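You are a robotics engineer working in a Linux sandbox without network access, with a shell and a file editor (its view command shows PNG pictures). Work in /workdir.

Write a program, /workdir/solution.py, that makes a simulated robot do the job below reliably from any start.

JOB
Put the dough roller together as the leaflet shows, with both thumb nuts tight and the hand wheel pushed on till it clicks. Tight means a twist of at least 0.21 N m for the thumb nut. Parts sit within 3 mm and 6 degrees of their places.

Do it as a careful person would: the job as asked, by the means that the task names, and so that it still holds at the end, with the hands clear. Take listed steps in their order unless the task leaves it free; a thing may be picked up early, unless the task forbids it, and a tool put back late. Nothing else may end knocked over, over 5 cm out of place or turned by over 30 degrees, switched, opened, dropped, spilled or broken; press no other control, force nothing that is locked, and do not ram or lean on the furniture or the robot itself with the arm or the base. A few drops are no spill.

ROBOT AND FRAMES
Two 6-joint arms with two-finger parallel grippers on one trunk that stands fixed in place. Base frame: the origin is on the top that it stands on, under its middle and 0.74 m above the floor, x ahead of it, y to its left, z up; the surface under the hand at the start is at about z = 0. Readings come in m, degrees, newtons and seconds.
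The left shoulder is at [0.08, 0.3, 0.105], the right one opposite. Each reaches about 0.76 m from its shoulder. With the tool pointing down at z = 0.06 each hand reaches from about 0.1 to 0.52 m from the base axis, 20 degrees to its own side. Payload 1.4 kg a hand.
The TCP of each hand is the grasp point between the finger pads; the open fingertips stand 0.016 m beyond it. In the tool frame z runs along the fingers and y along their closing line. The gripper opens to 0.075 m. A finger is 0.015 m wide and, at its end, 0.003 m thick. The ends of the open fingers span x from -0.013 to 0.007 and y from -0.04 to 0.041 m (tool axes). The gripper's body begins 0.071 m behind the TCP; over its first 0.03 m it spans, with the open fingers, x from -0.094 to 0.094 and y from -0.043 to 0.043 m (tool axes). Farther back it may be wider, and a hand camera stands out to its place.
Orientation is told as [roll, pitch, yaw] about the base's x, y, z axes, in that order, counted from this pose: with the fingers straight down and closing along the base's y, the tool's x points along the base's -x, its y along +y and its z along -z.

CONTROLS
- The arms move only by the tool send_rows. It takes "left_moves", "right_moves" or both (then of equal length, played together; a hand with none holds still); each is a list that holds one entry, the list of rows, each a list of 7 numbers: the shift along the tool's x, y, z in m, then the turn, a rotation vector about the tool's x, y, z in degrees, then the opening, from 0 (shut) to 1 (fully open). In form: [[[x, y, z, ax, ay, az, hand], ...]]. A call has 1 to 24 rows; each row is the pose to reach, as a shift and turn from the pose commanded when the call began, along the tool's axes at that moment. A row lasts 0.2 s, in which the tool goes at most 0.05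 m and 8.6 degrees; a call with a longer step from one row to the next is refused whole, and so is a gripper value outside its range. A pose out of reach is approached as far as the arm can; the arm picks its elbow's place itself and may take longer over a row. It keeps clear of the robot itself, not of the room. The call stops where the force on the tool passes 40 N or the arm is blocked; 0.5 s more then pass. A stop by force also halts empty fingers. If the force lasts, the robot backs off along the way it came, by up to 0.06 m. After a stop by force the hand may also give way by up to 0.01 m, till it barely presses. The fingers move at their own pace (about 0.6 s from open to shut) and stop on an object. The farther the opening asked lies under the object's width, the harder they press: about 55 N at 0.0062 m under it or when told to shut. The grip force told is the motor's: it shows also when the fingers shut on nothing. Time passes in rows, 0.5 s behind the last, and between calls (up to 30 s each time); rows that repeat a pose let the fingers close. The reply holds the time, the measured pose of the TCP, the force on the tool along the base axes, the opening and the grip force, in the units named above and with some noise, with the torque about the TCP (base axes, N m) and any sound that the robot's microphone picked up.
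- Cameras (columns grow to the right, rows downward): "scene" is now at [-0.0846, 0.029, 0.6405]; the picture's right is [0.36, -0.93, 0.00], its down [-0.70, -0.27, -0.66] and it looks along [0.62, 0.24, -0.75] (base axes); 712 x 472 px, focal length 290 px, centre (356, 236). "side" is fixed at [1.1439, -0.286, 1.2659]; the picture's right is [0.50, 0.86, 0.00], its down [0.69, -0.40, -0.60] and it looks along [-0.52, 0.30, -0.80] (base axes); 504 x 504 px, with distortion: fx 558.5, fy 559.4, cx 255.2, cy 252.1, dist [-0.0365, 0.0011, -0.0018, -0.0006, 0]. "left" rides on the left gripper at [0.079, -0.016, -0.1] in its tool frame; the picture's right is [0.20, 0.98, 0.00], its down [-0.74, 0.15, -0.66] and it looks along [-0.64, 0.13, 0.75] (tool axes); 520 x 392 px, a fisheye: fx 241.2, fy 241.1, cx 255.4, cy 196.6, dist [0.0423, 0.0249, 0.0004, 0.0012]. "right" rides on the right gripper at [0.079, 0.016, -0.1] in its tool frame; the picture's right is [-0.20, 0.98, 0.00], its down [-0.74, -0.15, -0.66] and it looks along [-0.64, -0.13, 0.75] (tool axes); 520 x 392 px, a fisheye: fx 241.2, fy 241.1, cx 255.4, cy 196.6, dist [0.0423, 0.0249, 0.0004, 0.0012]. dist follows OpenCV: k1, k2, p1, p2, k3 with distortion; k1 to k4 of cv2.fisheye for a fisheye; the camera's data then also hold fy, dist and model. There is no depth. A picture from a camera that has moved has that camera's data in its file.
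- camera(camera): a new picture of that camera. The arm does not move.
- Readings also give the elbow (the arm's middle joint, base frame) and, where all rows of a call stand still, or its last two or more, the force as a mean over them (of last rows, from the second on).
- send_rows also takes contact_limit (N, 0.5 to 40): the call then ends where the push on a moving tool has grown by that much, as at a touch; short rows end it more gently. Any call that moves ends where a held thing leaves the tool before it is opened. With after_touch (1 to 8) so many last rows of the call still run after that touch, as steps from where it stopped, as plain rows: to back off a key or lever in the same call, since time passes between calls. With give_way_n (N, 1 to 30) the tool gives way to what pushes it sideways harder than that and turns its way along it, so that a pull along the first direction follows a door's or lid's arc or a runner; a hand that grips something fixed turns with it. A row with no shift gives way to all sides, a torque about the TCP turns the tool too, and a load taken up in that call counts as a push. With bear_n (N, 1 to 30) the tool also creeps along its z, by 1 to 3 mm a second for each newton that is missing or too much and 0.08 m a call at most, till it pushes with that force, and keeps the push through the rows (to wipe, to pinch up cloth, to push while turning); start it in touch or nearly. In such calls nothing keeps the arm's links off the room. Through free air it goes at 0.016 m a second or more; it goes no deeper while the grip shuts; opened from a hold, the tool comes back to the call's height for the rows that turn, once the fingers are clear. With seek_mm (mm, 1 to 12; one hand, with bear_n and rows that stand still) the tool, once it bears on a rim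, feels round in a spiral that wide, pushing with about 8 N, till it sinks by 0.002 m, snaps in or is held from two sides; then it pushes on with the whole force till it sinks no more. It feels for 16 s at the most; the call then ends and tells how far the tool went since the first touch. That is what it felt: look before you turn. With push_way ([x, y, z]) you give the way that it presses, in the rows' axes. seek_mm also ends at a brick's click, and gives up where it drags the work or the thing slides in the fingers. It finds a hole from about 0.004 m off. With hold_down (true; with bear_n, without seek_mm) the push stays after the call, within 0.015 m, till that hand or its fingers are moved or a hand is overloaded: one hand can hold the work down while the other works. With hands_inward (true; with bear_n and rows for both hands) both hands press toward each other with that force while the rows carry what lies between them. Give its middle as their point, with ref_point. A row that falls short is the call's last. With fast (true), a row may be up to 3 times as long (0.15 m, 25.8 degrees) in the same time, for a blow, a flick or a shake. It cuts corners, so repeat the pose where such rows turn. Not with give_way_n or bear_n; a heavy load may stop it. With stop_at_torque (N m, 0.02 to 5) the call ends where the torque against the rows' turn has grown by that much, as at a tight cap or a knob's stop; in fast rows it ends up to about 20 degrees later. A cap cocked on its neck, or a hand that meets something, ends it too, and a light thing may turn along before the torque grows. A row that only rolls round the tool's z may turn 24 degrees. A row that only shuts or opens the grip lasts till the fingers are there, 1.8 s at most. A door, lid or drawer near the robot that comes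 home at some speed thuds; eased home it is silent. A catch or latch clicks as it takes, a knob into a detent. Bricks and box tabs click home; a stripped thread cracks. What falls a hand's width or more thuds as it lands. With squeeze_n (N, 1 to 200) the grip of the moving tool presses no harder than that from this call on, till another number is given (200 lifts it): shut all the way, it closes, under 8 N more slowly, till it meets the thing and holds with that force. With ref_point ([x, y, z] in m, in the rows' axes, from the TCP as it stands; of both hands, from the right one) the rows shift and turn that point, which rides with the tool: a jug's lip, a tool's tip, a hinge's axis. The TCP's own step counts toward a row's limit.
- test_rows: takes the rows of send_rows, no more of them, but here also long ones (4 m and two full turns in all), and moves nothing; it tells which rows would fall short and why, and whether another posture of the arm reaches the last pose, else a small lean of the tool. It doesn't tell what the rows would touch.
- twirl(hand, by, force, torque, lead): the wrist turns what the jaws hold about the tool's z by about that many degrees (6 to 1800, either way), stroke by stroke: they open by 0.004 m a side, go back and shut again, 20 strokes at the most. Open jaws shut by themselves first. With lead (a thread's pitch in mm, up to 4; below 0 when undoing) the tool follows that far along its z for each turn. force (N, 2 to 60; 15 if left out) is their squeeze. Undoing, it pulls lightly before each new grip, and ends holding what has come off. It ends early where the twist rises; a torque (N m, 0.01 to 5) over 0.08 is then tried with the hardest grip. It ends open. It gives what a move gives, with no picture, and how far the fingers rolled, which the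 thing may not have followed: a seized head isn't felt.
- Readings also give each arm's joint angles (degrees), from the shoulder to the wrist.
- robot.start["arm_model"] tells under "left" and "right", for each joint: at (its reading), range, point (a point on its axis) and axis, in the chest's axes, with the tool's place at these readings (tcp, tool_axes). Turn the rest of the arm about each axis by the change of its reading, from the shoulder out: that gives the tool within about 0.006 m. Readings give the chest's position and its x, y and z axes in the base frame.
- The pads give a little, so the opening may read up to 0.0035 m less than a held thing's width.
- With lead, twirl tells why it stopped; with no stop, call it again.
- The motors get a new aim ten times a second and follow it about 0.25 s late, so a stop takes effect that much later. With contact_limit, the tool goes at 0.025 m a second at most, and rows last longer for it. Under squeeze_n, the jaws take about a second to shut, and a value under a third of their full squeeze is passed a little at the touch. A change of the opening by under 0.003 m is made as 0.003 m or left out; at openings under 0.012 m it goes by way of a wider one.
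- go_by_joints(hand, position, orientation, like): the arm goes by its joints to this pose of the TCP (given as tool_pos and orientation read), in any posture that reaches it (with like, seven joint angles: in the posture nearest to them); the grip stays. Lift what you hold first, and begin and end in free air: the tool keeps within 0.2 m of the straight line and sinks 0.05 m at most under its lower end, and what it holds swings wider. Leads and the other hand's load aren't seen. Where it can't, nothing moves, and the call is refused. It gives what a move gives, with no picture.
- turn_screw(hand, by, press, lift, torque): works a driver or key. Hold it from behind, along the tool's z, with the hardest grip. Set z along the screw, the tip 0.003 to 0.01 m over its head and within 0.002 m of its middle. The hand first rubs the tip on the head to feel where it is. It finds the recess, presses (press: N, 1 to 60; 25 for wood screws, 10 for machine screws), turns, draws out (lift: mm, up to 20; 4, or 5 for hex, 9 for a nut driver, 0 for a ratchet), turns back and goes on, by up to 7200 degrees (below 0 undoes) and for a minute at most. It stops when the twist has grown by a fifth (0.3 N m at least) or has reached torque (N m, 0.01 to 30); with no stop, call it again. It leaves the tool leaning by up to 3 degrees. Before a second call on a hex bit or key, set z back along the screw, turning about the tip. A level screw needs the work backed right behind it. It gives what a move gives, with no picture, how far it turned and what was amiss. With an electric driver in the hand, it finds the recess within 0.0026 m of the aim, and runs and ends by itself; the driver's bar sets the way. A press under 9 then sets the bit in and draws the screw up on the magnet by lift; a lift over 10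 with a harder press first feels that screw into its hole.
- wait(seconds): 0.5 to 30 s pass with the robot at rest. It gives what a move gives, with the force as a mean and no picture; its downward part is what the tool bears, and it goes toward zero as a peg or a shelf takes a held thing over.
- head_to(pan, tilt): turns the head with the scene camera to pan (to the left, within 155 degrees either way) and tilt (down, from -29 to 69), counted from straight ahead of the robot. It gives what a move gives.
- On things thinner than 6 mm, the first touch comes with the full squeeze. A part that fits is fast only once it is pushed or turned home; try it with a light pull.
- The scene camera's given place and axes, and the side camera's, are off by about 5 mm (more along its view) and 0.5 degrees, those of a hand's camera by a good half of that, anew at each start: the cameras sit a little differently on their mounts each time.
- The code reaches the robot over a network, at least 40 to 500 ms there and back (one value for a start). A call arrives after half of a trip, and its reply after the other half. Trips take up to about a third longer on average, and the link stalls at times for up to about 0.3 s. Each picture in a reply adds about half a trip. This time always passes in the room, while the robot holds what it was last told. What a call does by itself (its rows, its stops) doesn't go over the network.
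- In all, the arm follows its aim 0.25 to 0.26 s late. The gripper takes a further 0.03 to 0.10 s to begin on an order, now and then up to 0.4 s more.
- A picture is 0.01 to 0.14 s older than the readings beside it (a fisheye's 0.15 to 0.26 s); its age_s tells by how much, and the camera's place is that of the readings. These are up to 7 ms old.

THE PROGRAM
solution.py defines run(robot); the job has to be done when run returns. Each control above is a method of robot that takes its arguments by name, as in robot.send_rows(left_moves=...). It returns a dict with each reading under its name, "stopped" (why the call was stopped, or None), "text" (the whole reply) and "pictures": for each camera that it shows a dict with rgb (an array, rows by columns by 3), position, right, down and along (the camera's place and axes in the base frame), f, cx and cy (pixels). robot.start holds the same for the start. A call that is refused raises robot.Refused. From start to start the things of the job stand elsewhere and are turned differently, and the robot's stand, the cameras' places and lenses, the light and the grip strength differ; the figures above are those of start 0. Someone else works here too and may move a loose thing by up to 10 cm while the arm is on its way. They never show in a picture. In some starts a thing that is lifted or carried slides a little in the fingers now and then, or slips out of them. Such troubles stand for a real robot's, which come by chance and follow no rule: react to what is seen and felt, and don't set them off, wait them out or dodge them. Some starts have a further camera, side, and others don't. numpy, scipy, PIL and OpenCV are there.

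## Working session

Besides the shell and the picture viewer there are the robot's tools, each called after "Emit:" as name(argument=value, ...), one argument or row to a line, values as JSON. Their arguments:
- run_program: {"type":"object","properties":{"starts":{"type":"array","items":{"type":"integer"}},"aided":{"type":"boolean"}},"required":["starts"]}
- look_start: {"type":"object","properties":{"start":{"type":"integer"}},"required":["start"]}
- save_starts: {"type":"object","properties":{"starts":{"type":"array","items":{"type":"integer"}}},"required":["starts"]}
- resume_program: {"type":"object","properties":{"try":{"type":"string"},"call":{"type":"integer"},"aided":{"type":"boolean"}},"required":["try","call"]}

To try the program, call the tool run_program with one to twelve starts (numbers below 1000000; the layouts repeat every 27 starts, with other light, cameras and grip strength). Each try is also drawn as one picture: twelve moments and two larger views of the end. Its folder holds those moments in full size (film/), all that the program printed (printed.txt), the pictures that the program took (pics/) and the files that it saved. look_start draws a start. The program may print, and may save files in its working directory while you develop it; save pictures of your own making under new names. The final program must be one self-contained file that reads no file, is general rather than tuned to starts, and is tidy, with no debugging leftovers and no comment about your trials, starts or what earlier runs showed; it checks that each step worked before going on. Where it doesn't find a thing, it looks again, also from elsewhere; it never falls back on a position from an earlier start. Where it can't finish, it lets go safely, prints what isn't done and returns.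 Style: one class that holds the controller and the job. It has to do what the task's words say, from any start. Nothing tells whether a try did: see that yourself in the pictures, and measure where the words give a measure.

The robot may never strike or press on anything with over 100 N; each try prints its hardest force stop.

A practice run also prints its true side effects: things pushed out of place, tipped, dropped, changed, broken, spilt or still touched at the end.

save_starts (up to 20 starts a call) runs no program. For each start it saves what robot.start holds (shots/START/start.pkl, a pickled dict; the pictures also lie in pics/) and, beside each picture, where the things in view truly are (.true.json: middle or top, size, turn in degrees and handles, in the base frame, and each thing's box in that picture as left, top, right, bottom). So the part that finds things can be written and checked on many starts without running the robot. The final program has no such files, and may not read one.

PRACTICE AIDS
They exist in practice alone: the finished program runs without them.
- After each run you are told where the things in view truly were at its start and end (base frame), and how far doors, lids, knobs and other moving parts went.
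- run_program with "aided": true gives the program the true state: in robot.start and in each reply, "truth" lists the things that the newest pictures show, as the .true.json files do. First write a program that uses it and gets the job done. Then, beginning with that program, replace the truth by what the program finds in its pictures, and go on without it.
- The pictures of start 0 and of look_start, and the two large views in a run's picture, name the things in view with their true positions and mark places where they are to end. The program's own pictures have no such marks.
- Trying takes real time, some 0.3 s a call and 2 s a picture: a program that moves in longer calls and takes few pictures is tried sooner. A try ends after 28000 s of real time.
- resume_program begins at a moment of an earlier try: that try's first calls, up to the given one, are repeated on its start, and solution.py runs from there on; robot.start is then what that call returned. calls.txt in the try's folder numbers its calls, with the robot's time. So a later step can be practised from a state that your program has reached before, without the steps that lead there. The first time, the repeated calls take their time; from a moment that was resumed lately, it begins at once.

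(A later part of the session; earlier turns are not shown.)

```bash
cd /workdir; cat src/a_geom.py; cat src/f_control.py
```

```text
"""Puts the dough roller together as its leaflet shows.

Every part is found by fitting its edge model to a picture. The hand's camera sees the held
part and the frame together, so a part is lined up by sight and then let down by feel.
Lengths are in metres and angles in radians, except in the models, which are in millimetres.
"""
from contextlib import suppress
from itertools import product
from types import SimpleNamespace as Record

import cv2
import numpy as np
from scipy.spatial import Delaunay
from scipy.spatial.transform import Rotation

rad, norm = np.radians, np.linalg.norm
X, Y, Z = AXES = np.eye(3)
DOWN = np.diag([-1.0, 1.0, -1.0])


# ---------------------------------------------------------------- poses

def unit(v):
    return v / (norm(v, axis=-1, keepdims=True) + 1e-12)


def rot(vector):
    return Rotation.from_rotvec(np.array(vector, float)).as_matrix()


def rotvec(R):
    return Rotation.from_matrix(np.array(R, float)).as_rotvec()


def pose(R=AXES, p=(0, 0, 0)):
    T = np.zeros(np.broadcast_shapes(np.shape(R)[:-2], np.shape(p)[:-1]) + (4, 4))
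    T[..., :3, :3], T[..., :3, 3], T[..., 3, 3] = R, p, 1
    return T


def shift(p):
    return pose(AXES, p)


def planar(x, y, yaw, z=0.0):
    return pose(rot(np.multiply.outer(yaw, Z)), np.stack(np.broadcast_arrays(x, y, z), -1))


def inv(T):
    R = np.swapaxes(T[..., :3, :3], -1, -2)
    return pose(R, -(R @ T[..., :3, 3:])[..., 0])


def apply(T, P):
    return np.asarray(P) @ np.swapaxes(T[..., :3, :3], -1, -2) + (T[..., None, :3, 3] if T.ndim > 2 else T[:3, 3])


def twist(d):
    return pose(rot(d[3:]), d[:3])


def adjoint(T):
    """Carries a twist from a pose's own frame to the outer one."""
    carry = np.kron(np.eye(2), T[:3, :3])
    carry[:3, 3:] = np.cross(T[:3, 3], T[:3, :3].T).T
    return carry


def turned(axis, degrees):
    return pose(rot(np.outer(rad(degrees), axis)))


def gap(A, B):
    """The shift and turn from pose A to pose B, along the outer axes."""
    return np.concatenate([B[..., :3, 3] - A[..., :3, 3],
                           rotvec(B[..., :3, :3] @ np.swapaxes(A[..., :3, :3], -1, -2))], -1)


def likeness(poses, others):
    """For each pose, how many of the others are about the same."""
    return sum(np.exp(-4 * (((poses - T) * [1, 1, 1, 10]) ** 2).sum((-1, -2))) for T in others)


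def between(A, B, count):
    d = np.outer(np.arange(1, count + 1) / count, gap(A, B))
    return pose(rot(d[:, 3:]) @ A[:3, :3], A[:3, 3] + d[:, :3])


def yaw_of(T):
    return np.arctan2(T[..., 1, 0] - T[..., 0, 1], T[..., 0, 0] + T[..., 1, 1])


def wrap(angle, period=2 * np.pi):
    return (angle + period / 2) % period - period / 2


# ---------------------------------------------------------------- the arm's kinematics
# Joints: heading, shoulder, elbow, wrist pitch, wrist yaw, roll. `side` is 1 on the left, -1 on the right.

UPPER, FORE, CRANK, WRIST = 0.264, np.hypot(0.245, 0.06), np.arctan2(0.06, 0.245), 0.074
SHOULDER = np.array([0.02, 0.105])
TOOL = np.array([0.044, 0.0, 0.1663])
LOW, HIGH = rad([-148, -88, 17, -88, -88, -118]), rad([148, 118, 175, 88, 88, 118])


def arm_base(side):
    return np.array([0.06, 0.3 * side, 0.0])


def forward(side, q):
    """The tool's pose, a point on each joint's axis, and these axes."""
    q = np.asarray(q, float)
    zero = 0 * q[..., 0]
    out = np.stack([np.cos(q[..., 0]), np.sin(q[..., 0]), zero], -1)
    across = np.cross(Z, out)
    pitch = np.cumsum(q[..., 1:4], -1)[..., None]
    points = [arm_base(side) + 0 * out, arm_base(side) + SHOULDER[0] * out + SHOULDER[1] * Z]
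    for length, angle in zip((UPPER, FORE, WRIST), np.moveaxis(pitch, -2, 0) - np.reshape([0, CRANK, 0], (3,) + (1,) * q.ndim)):
        link = np.sin(angle) * out + np.cos(angle) * Z
        points.append(points[-1] + length * link)
    hinge = np.cross(link, across)
    yaw, roll = q[..., 4:5], q[..., 5:6]
    z = np.cos(yaw) * link + np.sin(yaw) * across
    x = np.sin(roll) * np.cross(hinge, z) - np.cos(roll) * hinge
    R = np.stack([x, np.cross(z, x), z], -1)
    return (pose(R, points[-1] + R @ TOOL), np.stack(points + points[-1:], -2),
            np.stack([Z + 0 * out, across, across, across, hinge, z], -2))


def jacobian(side, q, point=None):
    T, points, axes = forward(side, q)
    return np.vstack([np.cross(axes, (T[:3, 3] if point is None else point) - points).T, axes.T])


def inverse(side, T):
    """Joint angles for tool poses. Toward a pose beyond its length the arm is stretched out."""
    x, z = T[..., :3, 0], T[..., :3, 2]
    w = T[..., :3, 3] - T[..., :3, :3] @ TOOL - arm_base(side)
    heading = np.arctan2(w[..., 1], w[..., 0])
    out = unit(w * [1, 1, 0])
    across = np.cross(Z, out)
    pitch = np.pi - np.arctan2((z * out).sum(-1), -z[..., 2])
    hinge = -np.cos(pitch)[..., None] * out + np.sin(pitch)[..., None] * Z
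    roll = np.arctan2((x * np.cross(hinge, z)).sum(-1), -(x * hinge).sum(-1))
    r = (w * out).sum(-1) - SHOULDER[0] - WRIST * np.sin(pitch)
    h = w[..., 2] - SHOULDER[1] - WRIST * np.cos(pitch)
    cos = (r * r + h * h - UPPER ** 2 - FORE ** 2) / (2 * UPPER * FORE)
    bend = np.arccos(np.clip(cos, -1, np.cos(LOW[2] - CRANK)))
    shoulder = np.arctan2(r, h) - np.arctan2(FORE * np.sin(bend), UPPER + FORE * np.cos(bend))
    return np.stack([heading, shoulder, bend + CRANK, wrap(pitch - shoulder - bend - CRANK),
                     np.arcsin(np.clip((z * across).sum(-1), -1, 1)), roll], -1)


# ---------------------------------------------------------------- the controller and the job

PLAY = rad([0.5, 1.1, 1.0, 1.2, 1.1, 0.8])          # how far a joint's aim must lead before friction lets it go
SCATTER = rad([0.15, 0.2, 0.3, 0.15, 0.1, 0.1])     # how exactly a joint then stops
STIFFNESS = np.array([80.0, 80, 80, 10, 10, 10])    # N m per radian
STEADY = np.r_[rad([1.5, 1.2, 1.2, 3.5, 2, 2]), 0.006, 0.006]   # how far an arm's joints and its foot may be off
PASSING = np.r_[[0.0015] * 3, rad([0.35] * 3)]                  # and its tool on top of that, anew in each posture
LIFT, UNFOLD = np.array([0.0, -1, 0, 0, 0, 0]), np.array([0.0, 0, -1, 0, 0, 0])
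TOUCH, GRIP_PLAY, NARROW, MARGIN, HOVER = 0.0015, 0.0035, 0.012, 0.025, 0.045
STROKE_STEP = 7.0                                   # degrees between the grasps round a nut
TWIST, WRIST_DRAG = 0.45, 0.25                      # N m: what a nut is given, and what friction adds to the reading


class Assembler:
    def __init__(self, robot):
        self.robot = robot
        self.arms = [Record(name=name, side=side, held=None, failed=[], looked=[], opening=FULL_OPENING, lead=np.array([-PLAY, PLAY]),
                            error=np.zeros(14), doubt=np.diag(np.r_[STEADY, PASSING] ** 2), sighted=np.zeros(6))
                     for name, side in (("left", 1), ("right", -1))]
        self.things, self.fitted, self.fixtures, self.mistaken = [], [], [], []
        self.frame, self.built, self.places, self.upset = None, SHAPES["frame"], PLACES, set()
        self.snapped = self.blocked = False
        self.take(robot.start)

    # ------------------------------------------------------------ where the arms are
    # A posture holds the joints as the motors read them. `error` is what the cameras show them to be off by.

    def take(self, reply):
        self.reply = reply
        self.snapped |= "snap" in reply.get("text", "")
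        for arm in self.arms:
            R = Rotation.from_euler("xyz", reply[arm.name + "_orientation"], degrees=True).as_matrix() @ DOWN
            arm.q, arm.width = inverse(arm.side, pose(R, reply[arm.name + "_tool_pos"])), reply[arm.name + "_width"]

    def tool(self, arm, q=None):
        T = forward(arm.side, (arm.q if q is None else q) + arm.error[:6])[0]
        return shift([*arm.error[6:8], 0]) @ T @ twist(arm.error[8:])

    def posture(self, arm, T):
        return inverse(arm.side, shift([*-arm.error[6:8], 0]) @ T @ twist(-arm.error[8:])) - arm.error[:6]

    def motion(self, arm, point, q=None):
        """How each joint moves and turns a point that rides with the tool."""
        return jacobian(arm.side, (arm.q if q is None else q) + arm.error[:6], point - [*arm.error[6:8], 0])

    def balls(self, arm, q, width):
        T, points, axes = forward(arm.side, q + arm.error[:6])
        hand = hand_balls(arm.side, width)
        P = apply(T @ twist(arm.error[8:]), hand[..., :3])
        hand = np.concatenate([P, 0 * P[..., :1] + hand[..., 3:]], -1)
        return np.concatenate([hand, link_balls(points, axes)], -2) + [*arm.error[6:8], 0, 0]

    def obstacles(self, without=None):
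        return self.fixtures + [(SHAPES[t.kind], t.pose) for t in self.things + self.fitted
                                if t is not without and not any(t is arm.held for arm in self.arms)]

    def room(self, arm, q, width, without=None, floor=-0.006):
        """For each posture, how far the arm and what it holds stay from everything else."""
        balls, hand = self.balls(arm, q, width), hand_balls(arm.side, width)
        T, points, axes = forward(arm.side, q)
        rooms = [((points[..., 4, :] - points[..., 0, :]) * np.cross(axes[..., 1, :], Z)).sum(-1) - 0.06,
                 room_at_bases(apply(T, hand[..., :3]), hand[..., 3])]
        if arm.held and arm.held is not without:
            P, links = SHAPES[arm.held.kind].P, link_balls(points, axes)[..., :10, None, :]
            P = apply(self.tool(arm, q) @ arm.held.grip, P[::len(P) // 250 + 1])
            rooms += [room_at_bases(P, -0.02), (norm(P[..., None, ::3, :] - links[..., :3], axis=-1) - links[..., 3]).min((-1, -2))]
            balls = np.concatenate([balls, np.concatenate([P, 0 * P[..., :1]], -1)], -2)
        rooms.append(room_for(balls[..., :3], balls[..., 3], self.obstacles(without)))
        return np.minimum(np.min(rooms, 0), (balls[..., 2] - balls[..., 3]).min(-1) - floor)

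    # ------------------------------------------------------------ moving

    def bend(self, arm, q, force, point):
        """How far the aim must lie beyond a posture for this force at a point."""
        return np.asarray(force) @ self.motion(arm, point, q)[:3] / STIFFNESS

    def sag(self, arm, q):
        if not arm.held:
            return 0 * q
        return self.bend(arm, q, 9.8 * HANDLING[arm.held.kind].mass * Z, (self.tool(arm, q) @ arm.held.grip)[:3, 3])

    def rest(self, arm, q):
        """The aim at which no joint wants to leave a posture."""
        return q + arm.lead.mean(0) + self.sag(arm, q)

    def anchor(self, arm):
        """Sets the aim anew where the arm stands, or just above if that is refused, since rows count from the aim."""
        for lift in np.arange(0, 0.2, 0.02):
            arm.aim = np.clip(self.rest(arm, arm.q) + lift * (LIFT + UNFOLD), LOW + 0.01, HIGH - 0.01)
            T = forward(arm.side, arm.aim)[0]
            with suppress(self.robot.Refused):
                return self.take(self.robot.go_by_joints(
                    hand=arm.name, position=T[:3, 3].tolist(), like=list(self.reply[arm.name + "_joint angles"]),
                    orientation=Rotation.from_matrix(T[:3, :3] @ DOWN).as_euler("xyz", degrees=True).tolist()))
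        raise RuntimeError(f"the {arm.name} arm is stuck")

    def play(self, arm, aims, pace=1.0, **options):
        """Leads the arm's aim through these joint angles. False if something stopped it."""
        rows = [arm.aim]
        for aim in np.clip(aims, LOW + 0.002, HIGH - 0.002):
            T = forward(arm.side, np.linspace(rows[-1], aim, 9))[0]
            steps = gap(T[:-1], T[1:])
            count = 8 * max(norm(steps[:, :3], axis=1).max() / 0.047, norm(steps[:, 3:], axis=1).max() / rad(8.2),
                            np.abs(aim - rows[-1]).max() / rad(80)) / pace
            rows += list(np.linspace(rows[-1], aim, int(count) + 2)[1:])
        for first in range(1, len(rows), 24):
            part = np.array(rows[first - 1:first + 24])
            T = forward(arm.side, part)[0]
            steps = gap(np.eye(4), inv(T[0]) @ T[1:])
            moves = np.column_stack([steps[:, :3], np.degrees(steps[:, 3:]), [arm.opening / FULL_OPENING] * len(steps)])
            self.take(self.robot.send_rows(**{arm.name + "_moves": [moves.tolist()]}, **options))
            arm.aim, self.blocked = part[-1], bool(self.reply["stopped"])
            stopped = self.blocked or "out of reach" in self.reply["text"]
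            for each in self.arms if stopped else ():
                self.anchor(each)
            self.mind_grip(arm)
            if stopped:
                return False
        return True

    def mind_grip(self, arm):
        """Breaks off what is being done if the fingers no longer have their part."""
        if arm.held and arm.width < arm.held.width - GRIP_PLAY:
            arm.held.pose = self.tool(arm) @ arm.held.grip
            self.lose(arm.held)
            arm.held = None
            raise InterruptedError("a part was lost")

    def follow(self, arm, path, pace=1.0, pause=0, relax=True, free=True):
        """Goes through postures, leading each joint by its play, and relaxes at the end."""
        aims, last, way = [], arm.q, np.zeros(6)
        for q in path:
            before, way = way, np.where(np.abs(q - last) > rad(0.03), np.sign(q - last), 0)
            lead = arm.lead.mean(0) + way * (arm.lead[1] - arm.lead[0]) / 2
            if (way != before).any() and (pause or not aims):
                aims.append(last + lead + self.sag(arm, last))
            aims += [q + lead + self.sag(arm, q)] * (1 + pause)
            last, run = q, np.abs(q - last)
        aims += [aims[-1]] * (3 - pause) + [self.rest(arm, last)] * relax
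        arrived = self.play(arm, aims, pace)
        if arrived and free:
            miss = np.clip(last - arm.q, -0.025, 0.025) * (run > rad(0.6)) * (0.2 if run.max() < rad(25) else 0.07)
            arm.lead = np.clip(arm.lead + miss * [1 + (way < 0), 1 + (way > 0)], [-2.6 * PLAY, 0.1 * PLAY], [-0.1 * PLAY, 2.6 * PLAY])
        return arrived

    def glide(self, arm, T, pace=0.5, **options):
        """Takes the tool straight to a pose."""
        start = self.tool(arm)
        path = self.posture(arm, between(start, T, int(norm(T[:3, 3] - start[:3, 3]) / 0.02) + 1))
        return self.follow(arm, path, pace, **options)

    def trim(self, arm, T, point, tolerance, tries=3):
        """Brings the tool to a pose with as few joints as will do. `point` (tool frame) is what has to be right.

        Friction allows no small steps, so a joint takes a run-up for them. True if the tool had to be moved."""
        scale = 1 / np.sqrt(np.diag(tolerance))
        for done in range(tries):
            here = self.tool(arm) @ shift(point)
            miss = gap(here, T @ shift(point)) * scale
            J, options = self.motion(arm, here[:3, 3]) * scale[:, None], []
            for used in np.array(list(product((False, True), repeat=6))):
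                change = np.zeros(6)
                change[used] = np.linalg.solve(J[:, used].T @ J[:, used] + 400 * np.eye(used.sum()), J[:, used].T @ miss)
                change = np.clip(arm.q + change, LOW + 0.02, HIGH - 0.02) * used - arm.q * used
                options.append((norm(miss - J @ change) ** 2 + norm(J * SCATTER * used) ** 2 + 0.5 * used.any(), change))
            change = min(options, key=lambda option: option[0])[1]
            if np.abs(miss).max() < 1 or not change.any():
                return done > 0
            run_up = -np.sign(change) * rad(0.8) * (np.abs(change) < rad(0.7))
            if not self.follow(arm, [arm.q + run_up] * int(run_up.any()) + [arm.q + change], pause=1):
                break
        return True

    def route(self, arm, goal):
        """Postures that lead to the goal clear of everything: straight, over the top, or by a detour."""
        start, random, floors = arm.q, np.random.default_rng(0), np.array([[0], [0.04]])
        ends = self.room(arm, np.array([start, goal]), arm.opening, floor=floors)
        ups = [(q, LIFT if q[1] > 0.15 or q[2] < 1.1 else UNFOLD) for q in (start, goal)]

        def shortfall(path):
            q = np.vstack([np.linspace(a, b, int(np.abs(b - a).max() / 0.025) + 2) for a, b in zip([start] + path, path)])
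            P = self.tool(arm, q)[:, :3, 3]
            gone = np.r_[0, np.cumsum(norm(np.diff(P, axis=0), axis=1))]
            need = np.minimum(MARGIN, np.minimum(ends[:, :1] + 0.15 * gone, ends[:, 1:] + 0.15 * (gone[-1] - gone)) - 0.002)
            return (need - self.room(arm, q, arm.opening, floor=floors)).max()

        def routes():
            yield [goal]
            for lifts in sorted(product(range(5), repeat=2), key=sum)[1:]:
                yield [q + rad(10) * lift * up for (q, up), lift in zip(ups, lifts) if lift] + [goal]
            for lift, tuck in product((0.05, 0.3), ([-40, 115, 85], [-65, 110, 85])):
                first, second = (np.r_[q[0], rad(tuck), q[4:]] for q in (start, goal))
                yield [start + lift * LIFT, first, second, goal + lift * LIFT, goal]
            for _ in range(150):
                via = [q + random.uniform(5, 35) * rad(up + random.normal(size=6) * [0.3, 0.2, 0.5, 0.7, 0.5, 0.7]) for q, up in ups]
                yield [np.clip(q, LOW + 0.05, HIGH - 0.05) for q in via] + [goal]

        best = (np.inf, None)
        for count, path in enumerate(routes()):
            best = min(best, (shortfall(path), path), key=lambda option: option[0])
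            if best[0] <= (0.003 if count > 28 else 0):
                break
        return best[1]

    def travel(self, arm, goal):
        """Goes to a posture, with the other arm out of the way. False if it doesn't get there."""
        other = self.arms[arm is self.arms[0]]
        if other.q[0] * other.side < 1.2 or self.tool(other)[2, 3] < 0.18:
            self.follow(other, self.route(other, rad([100 * other.side, 20, 62, 80, 0, 0])), pause=1)
        for _ in range(2):
            if np.abs(arm.q - goal).max() > 0.06:
                self.follow(arm, self.route(arm, np.clip(goal, LOW, HIGH)), pause=1)
                if self.blocked:
                    return False
        return np.abs(arm.q - goal).max() < 0.15

    def parked(self, arm, heading=75):
        return rad([heading * arm.side, -15, 95, 82, 0, 0])

    def set_fingers(self, arm, opening):
        arm.opening = min(opening, FULL_OPENING)
        self.play(arm, [arm.aim] * 2)

    def relax(self, arm):
        self.play(arm, [self.rest(arm, arm.q)])

    def rise(self, arm, height, way=Z):
        """Moves the tool straight up, or as nearly so as the joints allow."""
        if not self.glide(arm, shift(height * way) @ self.tool(arm)):
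            self.follow(arm, [arm.q + LIFT * height / 0.4], 0.5)

    # ------------------------------------------------------------ looking

    def look(self, arm):
        return self.hand_view(arm, self.robot.camera(camera=arm.name)["pictures"][arm.name])

    def hand_view(self, arm, picture):
        view = view_of(picture)
        hide_hand(view, arm.side, arm.width, arm.mount)
        view.pose, view.tints = self.tool(arm) @ arm.mount, tints_of(view)
        return view

    def look_round(self, pan, tilt):
        self.take(self.robot.head_to(pan=pan, tilt=tilt))
        return self.robot.camera(camera="scene")["pictures"]["scene"]

    def scene_view(self, picture):
        view = view_of(picture)
        for arm in self.arms:
            hide_balls(view, self.balls(arm, arm.q, arm.width))
        view.tints = tints_of(view)
        return view

    def screens(self, arm, view, without):
        """What may hide a thing in this view, in the camera's frame."""
        eye = inv(view.pose)
        screens = [(shape, eye @ T) for shape, T in self.obstacles() if T is not without and shape is not SHAPES["leaflet"]]
        return screens + ([(SHAPES[arm.held.kind], inv(arm.mount) @ arm.held.grip)] if arm and arm.held else [])

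    def sight(self, arm, view, shape, T, doubt, enough):
        """Fits a thing that stands at about T, and learns from it how far the arm's readings are off."""
        keep = np.r_[[1] * 8, [np.exp(-4 * norm(arm.q - arm.sighted) ** 2)] * 6]
        arm.doubt = np.outer(keep, keep) * arm.doubt + np.diag((1.1 - keep ** 2) * np.r_[0.03 * STEADY, PASSING] ** 2)
        arm.error, arm.sighted = keep * arm.error, arm.q
        view.pose = self.tool(arm) @ arm.mount
        steady = np.kron(np.eye(2), T[:3, :3].T) @ np.column_stack([self.motion(arm, T[:3, 3]), np.eye(6)[:, :2]])
        H = -np.hstack([steady, adjoint(inv(T) @ self.tool(arm))])
        expected, spread = inv(view.pose) @ T, H @ arm.doubt @ H.T + doubt
        found = seek(view, shape, expected, spread, self.screens(arm, view, T))
        if found.quality < enough or found.support < 25:
            return None
        gain = arm.doubt @ H.T @ np.linalg.inv(spread)
        arm.error = arm.error + gain @ gap(np.eye(4), inv(expected) @ found.pose)
        arm.doubt = arm.doubt - gain @ (spread - np.linalg.inv(found.information + np.linalg.inv(spread))) @ gain.T
        view.pose = self.tool(arm) @ arm.mount
        return view.pose @ found.pose

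    def sight_frame(self, arm, view):
        self.sight(arm, view, self.built, self.frame, variance(0.05, 0.05, 0.05, 0.01, 0.01, 0.01), 0.55)

    def sight_held(self, arm, view):
        """Finds how the held part sits in the fingers."""
        close = Record(**vars(view) | {"free": view.whole, "sees": lambda P: past_fingers(apply(arm.mount, P), arm.mount[:3, 3], arm.width)})
        others, carry = [(other, inv(view.pose) @ T) for other, T in self.obstacles()], adjoint(inv(arm.held.grip))
        found = seek(close, SHAPES[arm.held.kind], inv(arm.mount) @ arm.held.grip, carry @ variance(2.5, 1, 2.5, 1.5, 4, 1.5) @ carry.T, others)
        if found.quality > 0.53:
            arm.held.grip = arm.mount @ found.pose

    def outlook(self, arm, tools, point, thing):
        """How steeply the hand's camera looks down on a point from each tool pose: a sine, or -1 if something is in between."""
        rays = (tools @ arm.mount)[:, :3, 3] - point
        clear = past_fingers(apply(inv(tools), point[None])[:, 0], arm.mount[:3, 3], FULL_OPENING)
        for shape, T in self.obstacles(thing):
            clear &= ray_hits(shape, apply(inv(T), point), rays @ T[:3, :3]).min(1) > 1
        return np.where(clear, unit(rays)[:, 2], -1)

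    def look_at(self, thing):
        """Takes a hand to where its camera has a good view of a thing's place. Gives that arm."""
        point = apply(thing.pose, SHAPES[thing.kind].centre) + 0.015 * Z
        tools, merits = shift(point) @ VANTAGES, []
        for arm in self.arms:
            far = norm((tools @ arm.mount)[:, :3, 3] - point, axis=1)
            outlook = 5 * self.outlook(arm, tools, point, thing) - 15 * far - 3 * likeness(tools, arm.looked)
            few = np.argsort(-outlook - self.ease(arm, tools))[:300]
            merit = outlook[few] + self.merit(arm, tools[few], FULL_OPENING, None, -0.012)
            merits.append((merit.max(), arm, tools[few[merit.argmax()]]))
        merit, arm, tool = max(merits, key=lambda way: way[0])
        if np.isfinite(merit):
            arm.opening = FULL_OPENING
            self.travel(arm, self.posture(arm, tool))
            arm.looked.append(tool)
        return arm
```

```bash
cd /workdir; cat src/g_job.py
```

```text
    # ------------------------------------------------------------ finding the parts

    def open_table(self, P, nearest=0.07):
        """Which places may hold a further loose part."""
        free = room_for(P[:, None] * [1, 1, 0] + (0.012 if self.upset else 0.004) * Z, 0.0, self.obstacles()) > 0
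        reach = np.min([norm((P - arm_base(arm.side))[:, :2], axis=1) for arm in self.arms], 0)
        for shape, T in self.fixtures:
            if shape is SHAPES["leaflet"]:
                free &= (apply(inv(T), P)[:, 0] < 0) | (np.abs(apply(inv(T), P)[:, 1]) > 0.212)
        return free & (reach > nearest) & (reach < 0.8)

    def free_places(self):
        return self.places[self.open_table(self.places, 0.18)]

    def forget(self, thing):
        self.things = [t for t in self.things if t is not thing]

    def lose(self, thing):
        """Forgets a part that may have fallen over."""
        self.forget(thing)
        self.upset.add(family_of(thing.kind))

    def missing(self, family):
        return sum(len(seats) for kind, seats in STEPS if kind in family) - sum(t.kind in family for t in self.things + self.fitted)

    def identify(self, view, kind, T):
        """Whether this kind or its look-alike stands at a pose, and which way round. The kind is None if the view doesn't tell."""
        family, across = family_of(kind), np.linspace(-1, 1, 21)[:, None, None]
        if len(family) == 1 or abs(T[2, 2]) < 0.7:
            return kind, T
        if family == ROLLERS:
            gear = 0.021 * (np.sin(across) * X + np.cos(across) * Z) + 0.1385 * Y
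            ends = [read(view, T @ turn, gear) for turn in HALF_TURN]
            dark = [end.tints[BLACK] - end.colour[:, 0].mean() / 200 if end.seen else -0.3 for end in ends]
            if abs(dark[0] - dark[1]) < 0.15:
                return None, T
            T = T @ HALF_TURN[np.argmax(dark)]
            line = read(view, T, 0.013 * across * X + np.outer([-0.144, -0.148, -0.152], Y))
        else:
            T = T if T[2, 2] > 0 else T @ FLIPS[kind]
            line = read(view, T, 0.0095 * across * X + np.outer([-0.004, 0, 0.004], Y) + 0.02 * Z)
        colour, close = line.colour / (line.colour[:, 0].mean() + 25), norm((T - view.pose)[:3, 3]) < 0.25 and family != ROLLERS
        striped = norm(np.ptp(colour, axis=0)) > 0.25 and norm(np.diff(colour, 2, axis=0), axis=1).max() > 0.08 * close
        wanted = [kind for kind in family if kind in ROLLERS and self.missing([kind]) > 0]
        return family[1 - striped] if line.seen else wanted[0] if len(wanted) == 1 else None, T

    def survey(self, view, centre=(0.3, 0.1), radius=0.7):
        """Adds the loose parts that this view shows and that aren't known yet."""
        for shape, T in self.fixtures[:1]:
            for solid in shape.solids[1:]:
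                hide(view, apply(inv(view.pose) @ T, solid.mid + solid.half * list(product((-1, 1), repeat=3))), 1)
        for family in FAMILIES:
            if self.missing(family) <= 0:
                continue
            fallen, shape = family in self.upset, SHAPES[family[0]]
            core = shape.centre + (0.35 if fallen else 1) * (shape.P[::10] - shape.centre)
            for found in (spot_fallen if fallen else spot)(view, family[0], np.array(centre), radius, len(family) * 2 + 2, self.open_table):
                sight = (view.pose - found.pose)[:3, 3]
                close = norm(sight) < 0.24 and unit(sight)[2] > 0.7
                taken = room_for(apply(found.pose, core), 0.0, self.obstacles()) < 0.002
                known = not close and any(kind in family and norm(place - found.pose[:3, 3]) < 0.025 for kind, place in self.mistaken)
                if self.missing(family) > 0 and not taken and not known and found.quality > 0.65 and found.colour > 0.5:
                    kind, T = self.identify(view, family[0], found.pose)
                    if kind:
                        T = T if fallen else planar(*T[:2, 3], yaw_of(T)) @ RESTS[kind]
                        self.things.append(Record(kind=kind, pose=T, home=T if fallen else None, sure=close or kind not in BLOCKS))

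    def find_leaflet(self, view):
        if all(shape is not SHAPES["leaflet"] for shape, _ in self.fixtures):
            for found in spot(view, "leaflet", apply(self.frame, [0.15, 0.15, 0]), 0.15, 4):
                T = inv(self.frame) @ found.pose
                if found.quality > 0.63 and abs(yaw_of(T)) < 0.25 and T[0, 3] > 0.1:
                    self.fixtures.append((SHAPES["leaflet"], found.pose))
                    return

    def find_tins(self, view):
        for T in spot_tins(view, np.arange(0.15, 0.85, 0.008), np.arange(-0.75, -0.1, 0.008)):
            if all(shape is not SHAPES["tin"] or norm((T - known)[:3, 3]) > 0.05 for shape, known in self.fixtures):
                self.fixtures.append((SHAPES["tin"], T))

    def search(self, kinds):
        """Looks about, with the head and then with the hands, till all loose parts of these kinds are known."""
        left, right = self.arms
        for pan, heading in ((-35, 145), (15, 145), (35, -80)):
            if self.missing(kinds) > 0:
                self.travel(right, rad([-130, 20, 62, 80, 0, 0]))
                self.travel(left, rad([heading, 45, 25, 80, 0, 0]))
                view = self.scene_view(self.look_round(pan, 55))
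                self.find_leaflet(view)
                self.find_tins(view)
                self.survey(view)
        for arm, heading in ((left, -40), (right, 20), (left, 45), (right, 65), (left, -85), (left, 0), (left, 85), (right, -10)):
            if self.missing(kinds) > 0:
                self.travel(arm, self.parked(arm, heading * arm.side))
                self.survey(self.look(arm))

    def hunt(self, thing):
        """Looks from close by for a part that is no longer where it was."""
        thing.pose = shift(-thing.pose[2, 3] * Z) @ thing.pose
        for _ in range(3):
            if self.missing(family_of(thing.kind)) > 0:
                self.survey(self.look(self.look_at(thing)), thing.pose[:3, 3], 0.22)

    def confirm(self, arm, thing):
        """Finds a loose part anew with a hand's camera; it may have been moved, or mistaken."""
        view, shape, level = self.look(arm), SHAPES[thing.kind], np.kron(np.eye(2), thing.pose[:3, :3].T)
        tilt = 0.04 / shape.extent.max()
        seen = self.sight(arm, view, shape, thing.pose, level @ variance(7, 7, 1, tilt, tilt, 5) @ level.T, 0.65 if thing.kind in BLOCKS else 0.58)
        self.forget(thing)
        if seen is None:
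            self.mistaken.append((thing.kind, thing.pose[:3, 3]))
            return False
        thing.pose = seen
        if not thing.sure:
            kind, T = self.identify(view, thing.kind, seen)
            if kind:
                thing.kind, thing.pose, thing.sure = kind, T, True
        self.things.append(thing)
        return True

    # ------------------------------------------------------------ planning

    def ease(self, arm, tools):
        """How well each tool pose suits the arm: 0 at best, less where it has failed, -inf if it can't be reached."""
        q = self.posture(arm, tools)
        slack = np.minimum(q - LOW, HIGH - q).min(-1)
        return np.where(slack > rad(2), -1.5 * ramp(slack, rad(11), rad(2)) ** 2 - 3 * likeness(tools, arm.failed), -np.inf)

    def merit(self, arm, tools, width, thing, grace=0.0):
        """The same, with the room round the hand."""
        merit = self.ease(arm, tools)
        able = np.isfinite(merit)
        if able.any():
            room = self.room(arm, self.posture(arm, tools[able]), np.broadcast_to(width, able.shape)[able], thing) + grace
            merit[able] += np.where(room > -TOUCH, -2 * ramp(room, 0.01, TOUCH) ** 2 - 3 * ramp(room, TOUCH, -TOUCH), -np.inf)
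        return merit

    def taking(self, arm, thing, how, T, skews=((0, 0),)):
        """For each grasp of a part that stands at T: its merit, the tool's pose in the part's frame, and the opening."""
        tips, shape, ways = shift(apply(how.grasps, TIP[None])[:, 0]), SHAPES[thing.kind], []
        for skew, tilt in skews:
            tools = tips @ pose(rot(rad(skew) * T[2, :3]) @ rot(rad(tilt) * X)) @ inv(tips) @ how.grasps
            gape = np.minimum(how.width + 0.016 + 0.0004 * abs(skew), FULL_OPENING)
            merit = sum(self.merit(arm, shift(rise * Z) @ T @ tools, gape, thing) for rise in (0, HOVER)) / 2
            ways.append((merit - np.hypot(skew, 1.5 * tilt) / 15, tools, gape))
        merit, tools, gapes = map(np.array, zip(*ways))
        best, hand = (merit.argmax(0), np.arange(len(tips))), hand_balls(arm.side, how.width + 0.016)
        clash = room_for(apply(how.grasps, hand[..., :3]), hand[..., 3], [(shape, np.eye(4))]) < 0.004
        blind = ramp(self.outlook(arm, shift(HOVER * Z) @ T @ tools[best], apply(T, tips[0, :3, 3]), thing), 0.6, -1)
        return Record(merit=np.where(clash, -np.inf, merit.max(0) - 1.5 * blind), tools=tools[best], gapes=gapes[best])

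    def release(self, arm, thing, seats, grasps, width):
        """How far short of its seat a part has to be let go with these grasps, and the merit of that."""
        how = HANDLING[thing.kind]
        falls = np.arange(0, how.fall + 1e-6, 0.003)
        merit = np.array([self.merit(arm, self.frame @ shift(fall * how.way) @ seats @ grasps, width + 0.004, thing) - 25 * fall
                          for fall in falls])
        return falls[merit.argmax(0)], merit.max(0)

    def giving(self, arm, thing, seat):
        """For each grasp, the best way round to put the part in, and its merit."""
        how = HANDLING[thing.kind]
        seats = seat @ how.turns
        above = self.frame @ shift((how.above - 0.01) * how.way) @ seats[:, None] @ how.grasps
        merit = self.ease(arm, above) - how.turn_cost[:, None]
        turn, grasp = np.nonzero(merit >= np.maximum(np.sort(merit, 0)[-min(4, len(seats))], -99))
        merit[:] = -np.inf
        if len(turn):
            merit[turn, grasp] = (self.merit(arm, above[turn, grasp], how.width[grasp], thing) - how.turn_cost[turn]
                                  + self.release(arm, thing, seats[turn], how.grasps[grasp], how.width[grasp])[1])
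        stretch = max(norm((apply(self.frame, seat[:3, 3]) - arm_base(arm.side))[:2]) - 0.49, 0)
        return seats[merit.argmax(0)], merit.max(0) - how.cost - stretch * (50 if thing.kind == "nut" else 15)

    def moving(self, thing, righting):
        """A plan to lay a part down at a roomy place: as it lies, or a quarter turn nearer to upright."""
        how, lies, gives = TIPPING.get(thing.kind, HANDLING[thing.kind]), lie_of(thing), []
        if righting:
            lies = LIES[thing.kind][1:] if thing.pose[2, 2] < -0.5 else LIES[thing.kind][0]
        P = self.free_places()
        room = room_for(P[:, None], 0.0, self.obstacles(thing), 0.12)
        for arm in self.arms:
            place = P[np.argmax(room - 0.4 * np.abs(norm(P - arm_base(arm.side), axis=1) - 0.3))]
            stops = (shift(place) @ HEADINGS[:, None] @ lies).reshape(-1, 4, 4)
            merit = self.merit(arm, stops[:, None] @ how.grasps, how.width + 0.016, thing)
            if righting:
                merit += merit[:, how.grasps[:, 2, 2] < -0.6].max(1, keepdims=True)
            gives.append((stops[merit.argmax(0)], merit.max(0) - how.cost / 4))
        return Record(**vars(self.plan(thing, how, gives)) | {"last": False})

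    def reach(self, thing):
        """The merit of the best grasp of a part."""
        how = HANDLING[thing.kind] if lie_of(thing)[2, 2] > 0.5 else TIPPING[thing.kind]
        return max((self.taking(arm, thing, how, thing.pose, how.skews).merit - how.cost / 4).max() for arm in self.arms)

    def clearing(self, thing, reach):
        """A plan to move away a neighbour that makes a part hard to reach, if there is one."""
        for other in sorted(self.things, key=lambda t: norm((t.pose - thing.pose)[:3, 3]))[1:4]:
            self.forget(other)
            gain = self.reach(thing) - max(reach, -6)
            self.things.append(other)
            if gain > 1 and other.kind not in STANDS:
                plan = self.moving(other, False)
                if plan.merit > max(reach, -6):
                    return plan

    def plan(self, thing, how, gives):
        """The best way to take a part: straight to its goal, or first to a place on the table from where it can be."""
        takes = [self.taking(arm, thing, how, thing.pose) for arm in self.arms]
        if max((take.merit - how.cost / 4).max() for take in takes) < -1.5:
            takes = [self.taking(arm, thing, how, thing.pose, how.skews) for arm in self.arms]

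        def choose(merits, bonus=0.0, stop=None):
            k, n = np.unravel_index(np.argmax(merits), np.shape(merits))
            return Record(merit=np.max(merits) + bonus, arm=self.arms[k], thing=thing, grasp=how.grasps[n], width=how.width[n],
                          tool=takes[k].tools[n], gape=takes[k].gapes[n], goal=gives[k][0][n] if stop is None else stop,
                          last=stop is None, reach=max((take.merit - how.cost / 4).max() for take in takes))

        best = choose([take.merit + give for take, (_, give) in zip(takes, gives)])
        if best.merit > max(give.max() for _, give in gives) - 1.5 or thing.kind == "wheel":
            return best
        headings = HEADINGS[:8] if how is HANDLING[thing.kind] and thing.kind in PERIODS else HEADINGS
        stops = (shift(self.free_places()[:, None]) @ headings).reshape(-1, 4, 4) @ lie_of(thing)
        P = SHAPES[thing.kind].P
        room = room_for(apply(stops, P[::len(P) // 40]), 0.0, self.obstacles(thing), 0.04)
        stops, room = stops[room > 0.025], room[room > 0.025]

        def rated(merits):
            return np.array([[self.ease(arm, stops @ how.grasps[n]) + merit[n] for n in np.argsort(-merit)[:12]]
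                             for arm, merit in zip(self.arms, merits)]).max((0, 1))

        firsts, seconds = [take.merit - how.cost / 4 for take in takes], [give for _, give in gives]
        rough = rated(firsts) + rated(seconds) + 20 * room - norm(stops[:, :3, 3] - self.frame[:3, 3] + 0.15 * X, axis=1)
        for stop in stops[np.argsort(-rough)[:12 * np.isfinite(rough).any()]]:
            there = np.array([self.taking(arm, thing, how, stop).merit for arm in self.arms])
            plan = choose(there + firsts, (there + seconds).max() - 1.5, stop)
            best = plan if plan.merit > best.merit + 0.1 else best
        return best

    def slides(self, thing):
        """A part can be pushed by a side, and the bridge swung by an end. Gives the part's path, tool poses and the opening."""
        for face, slant in product(range(0, 360, 90), (0, 25, -25)):
            inward, way = turned(Z, [face, face + slant])[:, :3, 0]
            ray = 0.008 * Z - np.outer(np.arange(0, 0.15, 0.001), inward)
            beside = ray[np.argmax(distance(SHAPES[thing.kind], apply(inv(lie_of(thing)), ray)) > 0.017)]
            yield shift(np.outer([0.02, 0.04, 0.065], way)), holds([1e3 * beside], range(0, 360, 30), (0, 20, 40), 0, (0, 20, -20))[0], NARROW
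        for end, angle in product(HALF_TURN, (-10, 10)) if thing.kind == "bridge" else ():
            pivot = end @ shift(-CHEEK / 1e3 * Y)
            yield pivot @ turned(Z, angle * np.arange(1, 4)) @ inv(pivot), end @ BRIDGE_END, 0.04

    def shoves(self, thing):
        """Ways to slide a part to a better place: merit, arm, opening, and the tool's first and last pose in the part's frame."""
        lie = lie_of(thing)
        how, ground = HANDLING[thing.kind] if lie[2, 2] > 0.5 else TIPPING[thing.kind], thing.pose @ inv(lie)
        for path, grasps, gape in self.slides(thing):
            places = ground @ path @ lie
            if room_for(apply(places, SHAPES[thing.kind].P[::10]), 0.0, self.obstacles(thing)).min() < 0.004:
                continue
            reach = min(norm(places[-1, :3, 3] - arm_base(arm.side)) for arm in self.arms)
            gain = max(-4, *(self.taking(arm, thing, how, places[-1]).merit.max() for arm in self.arms)) - 20 * abs(reach - 0.35)
            slant = np.abs(unit(path[-1, :2, 3])).min()
            tools = ground @ np.array([shift(HOVER * Z), np.eye(4), path[-1]])[:, None] @ grasps
            for arm in self.arms:
                merit = self.merit(arm, tools, gape, thing).min(0) + 2 * (tools[1, :, :3, 2] @ -Z)
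                yield merit.max() + gain - slant, arm, gape, *inv(thing.pose) @ tools[1:, merit.argmax()]
```

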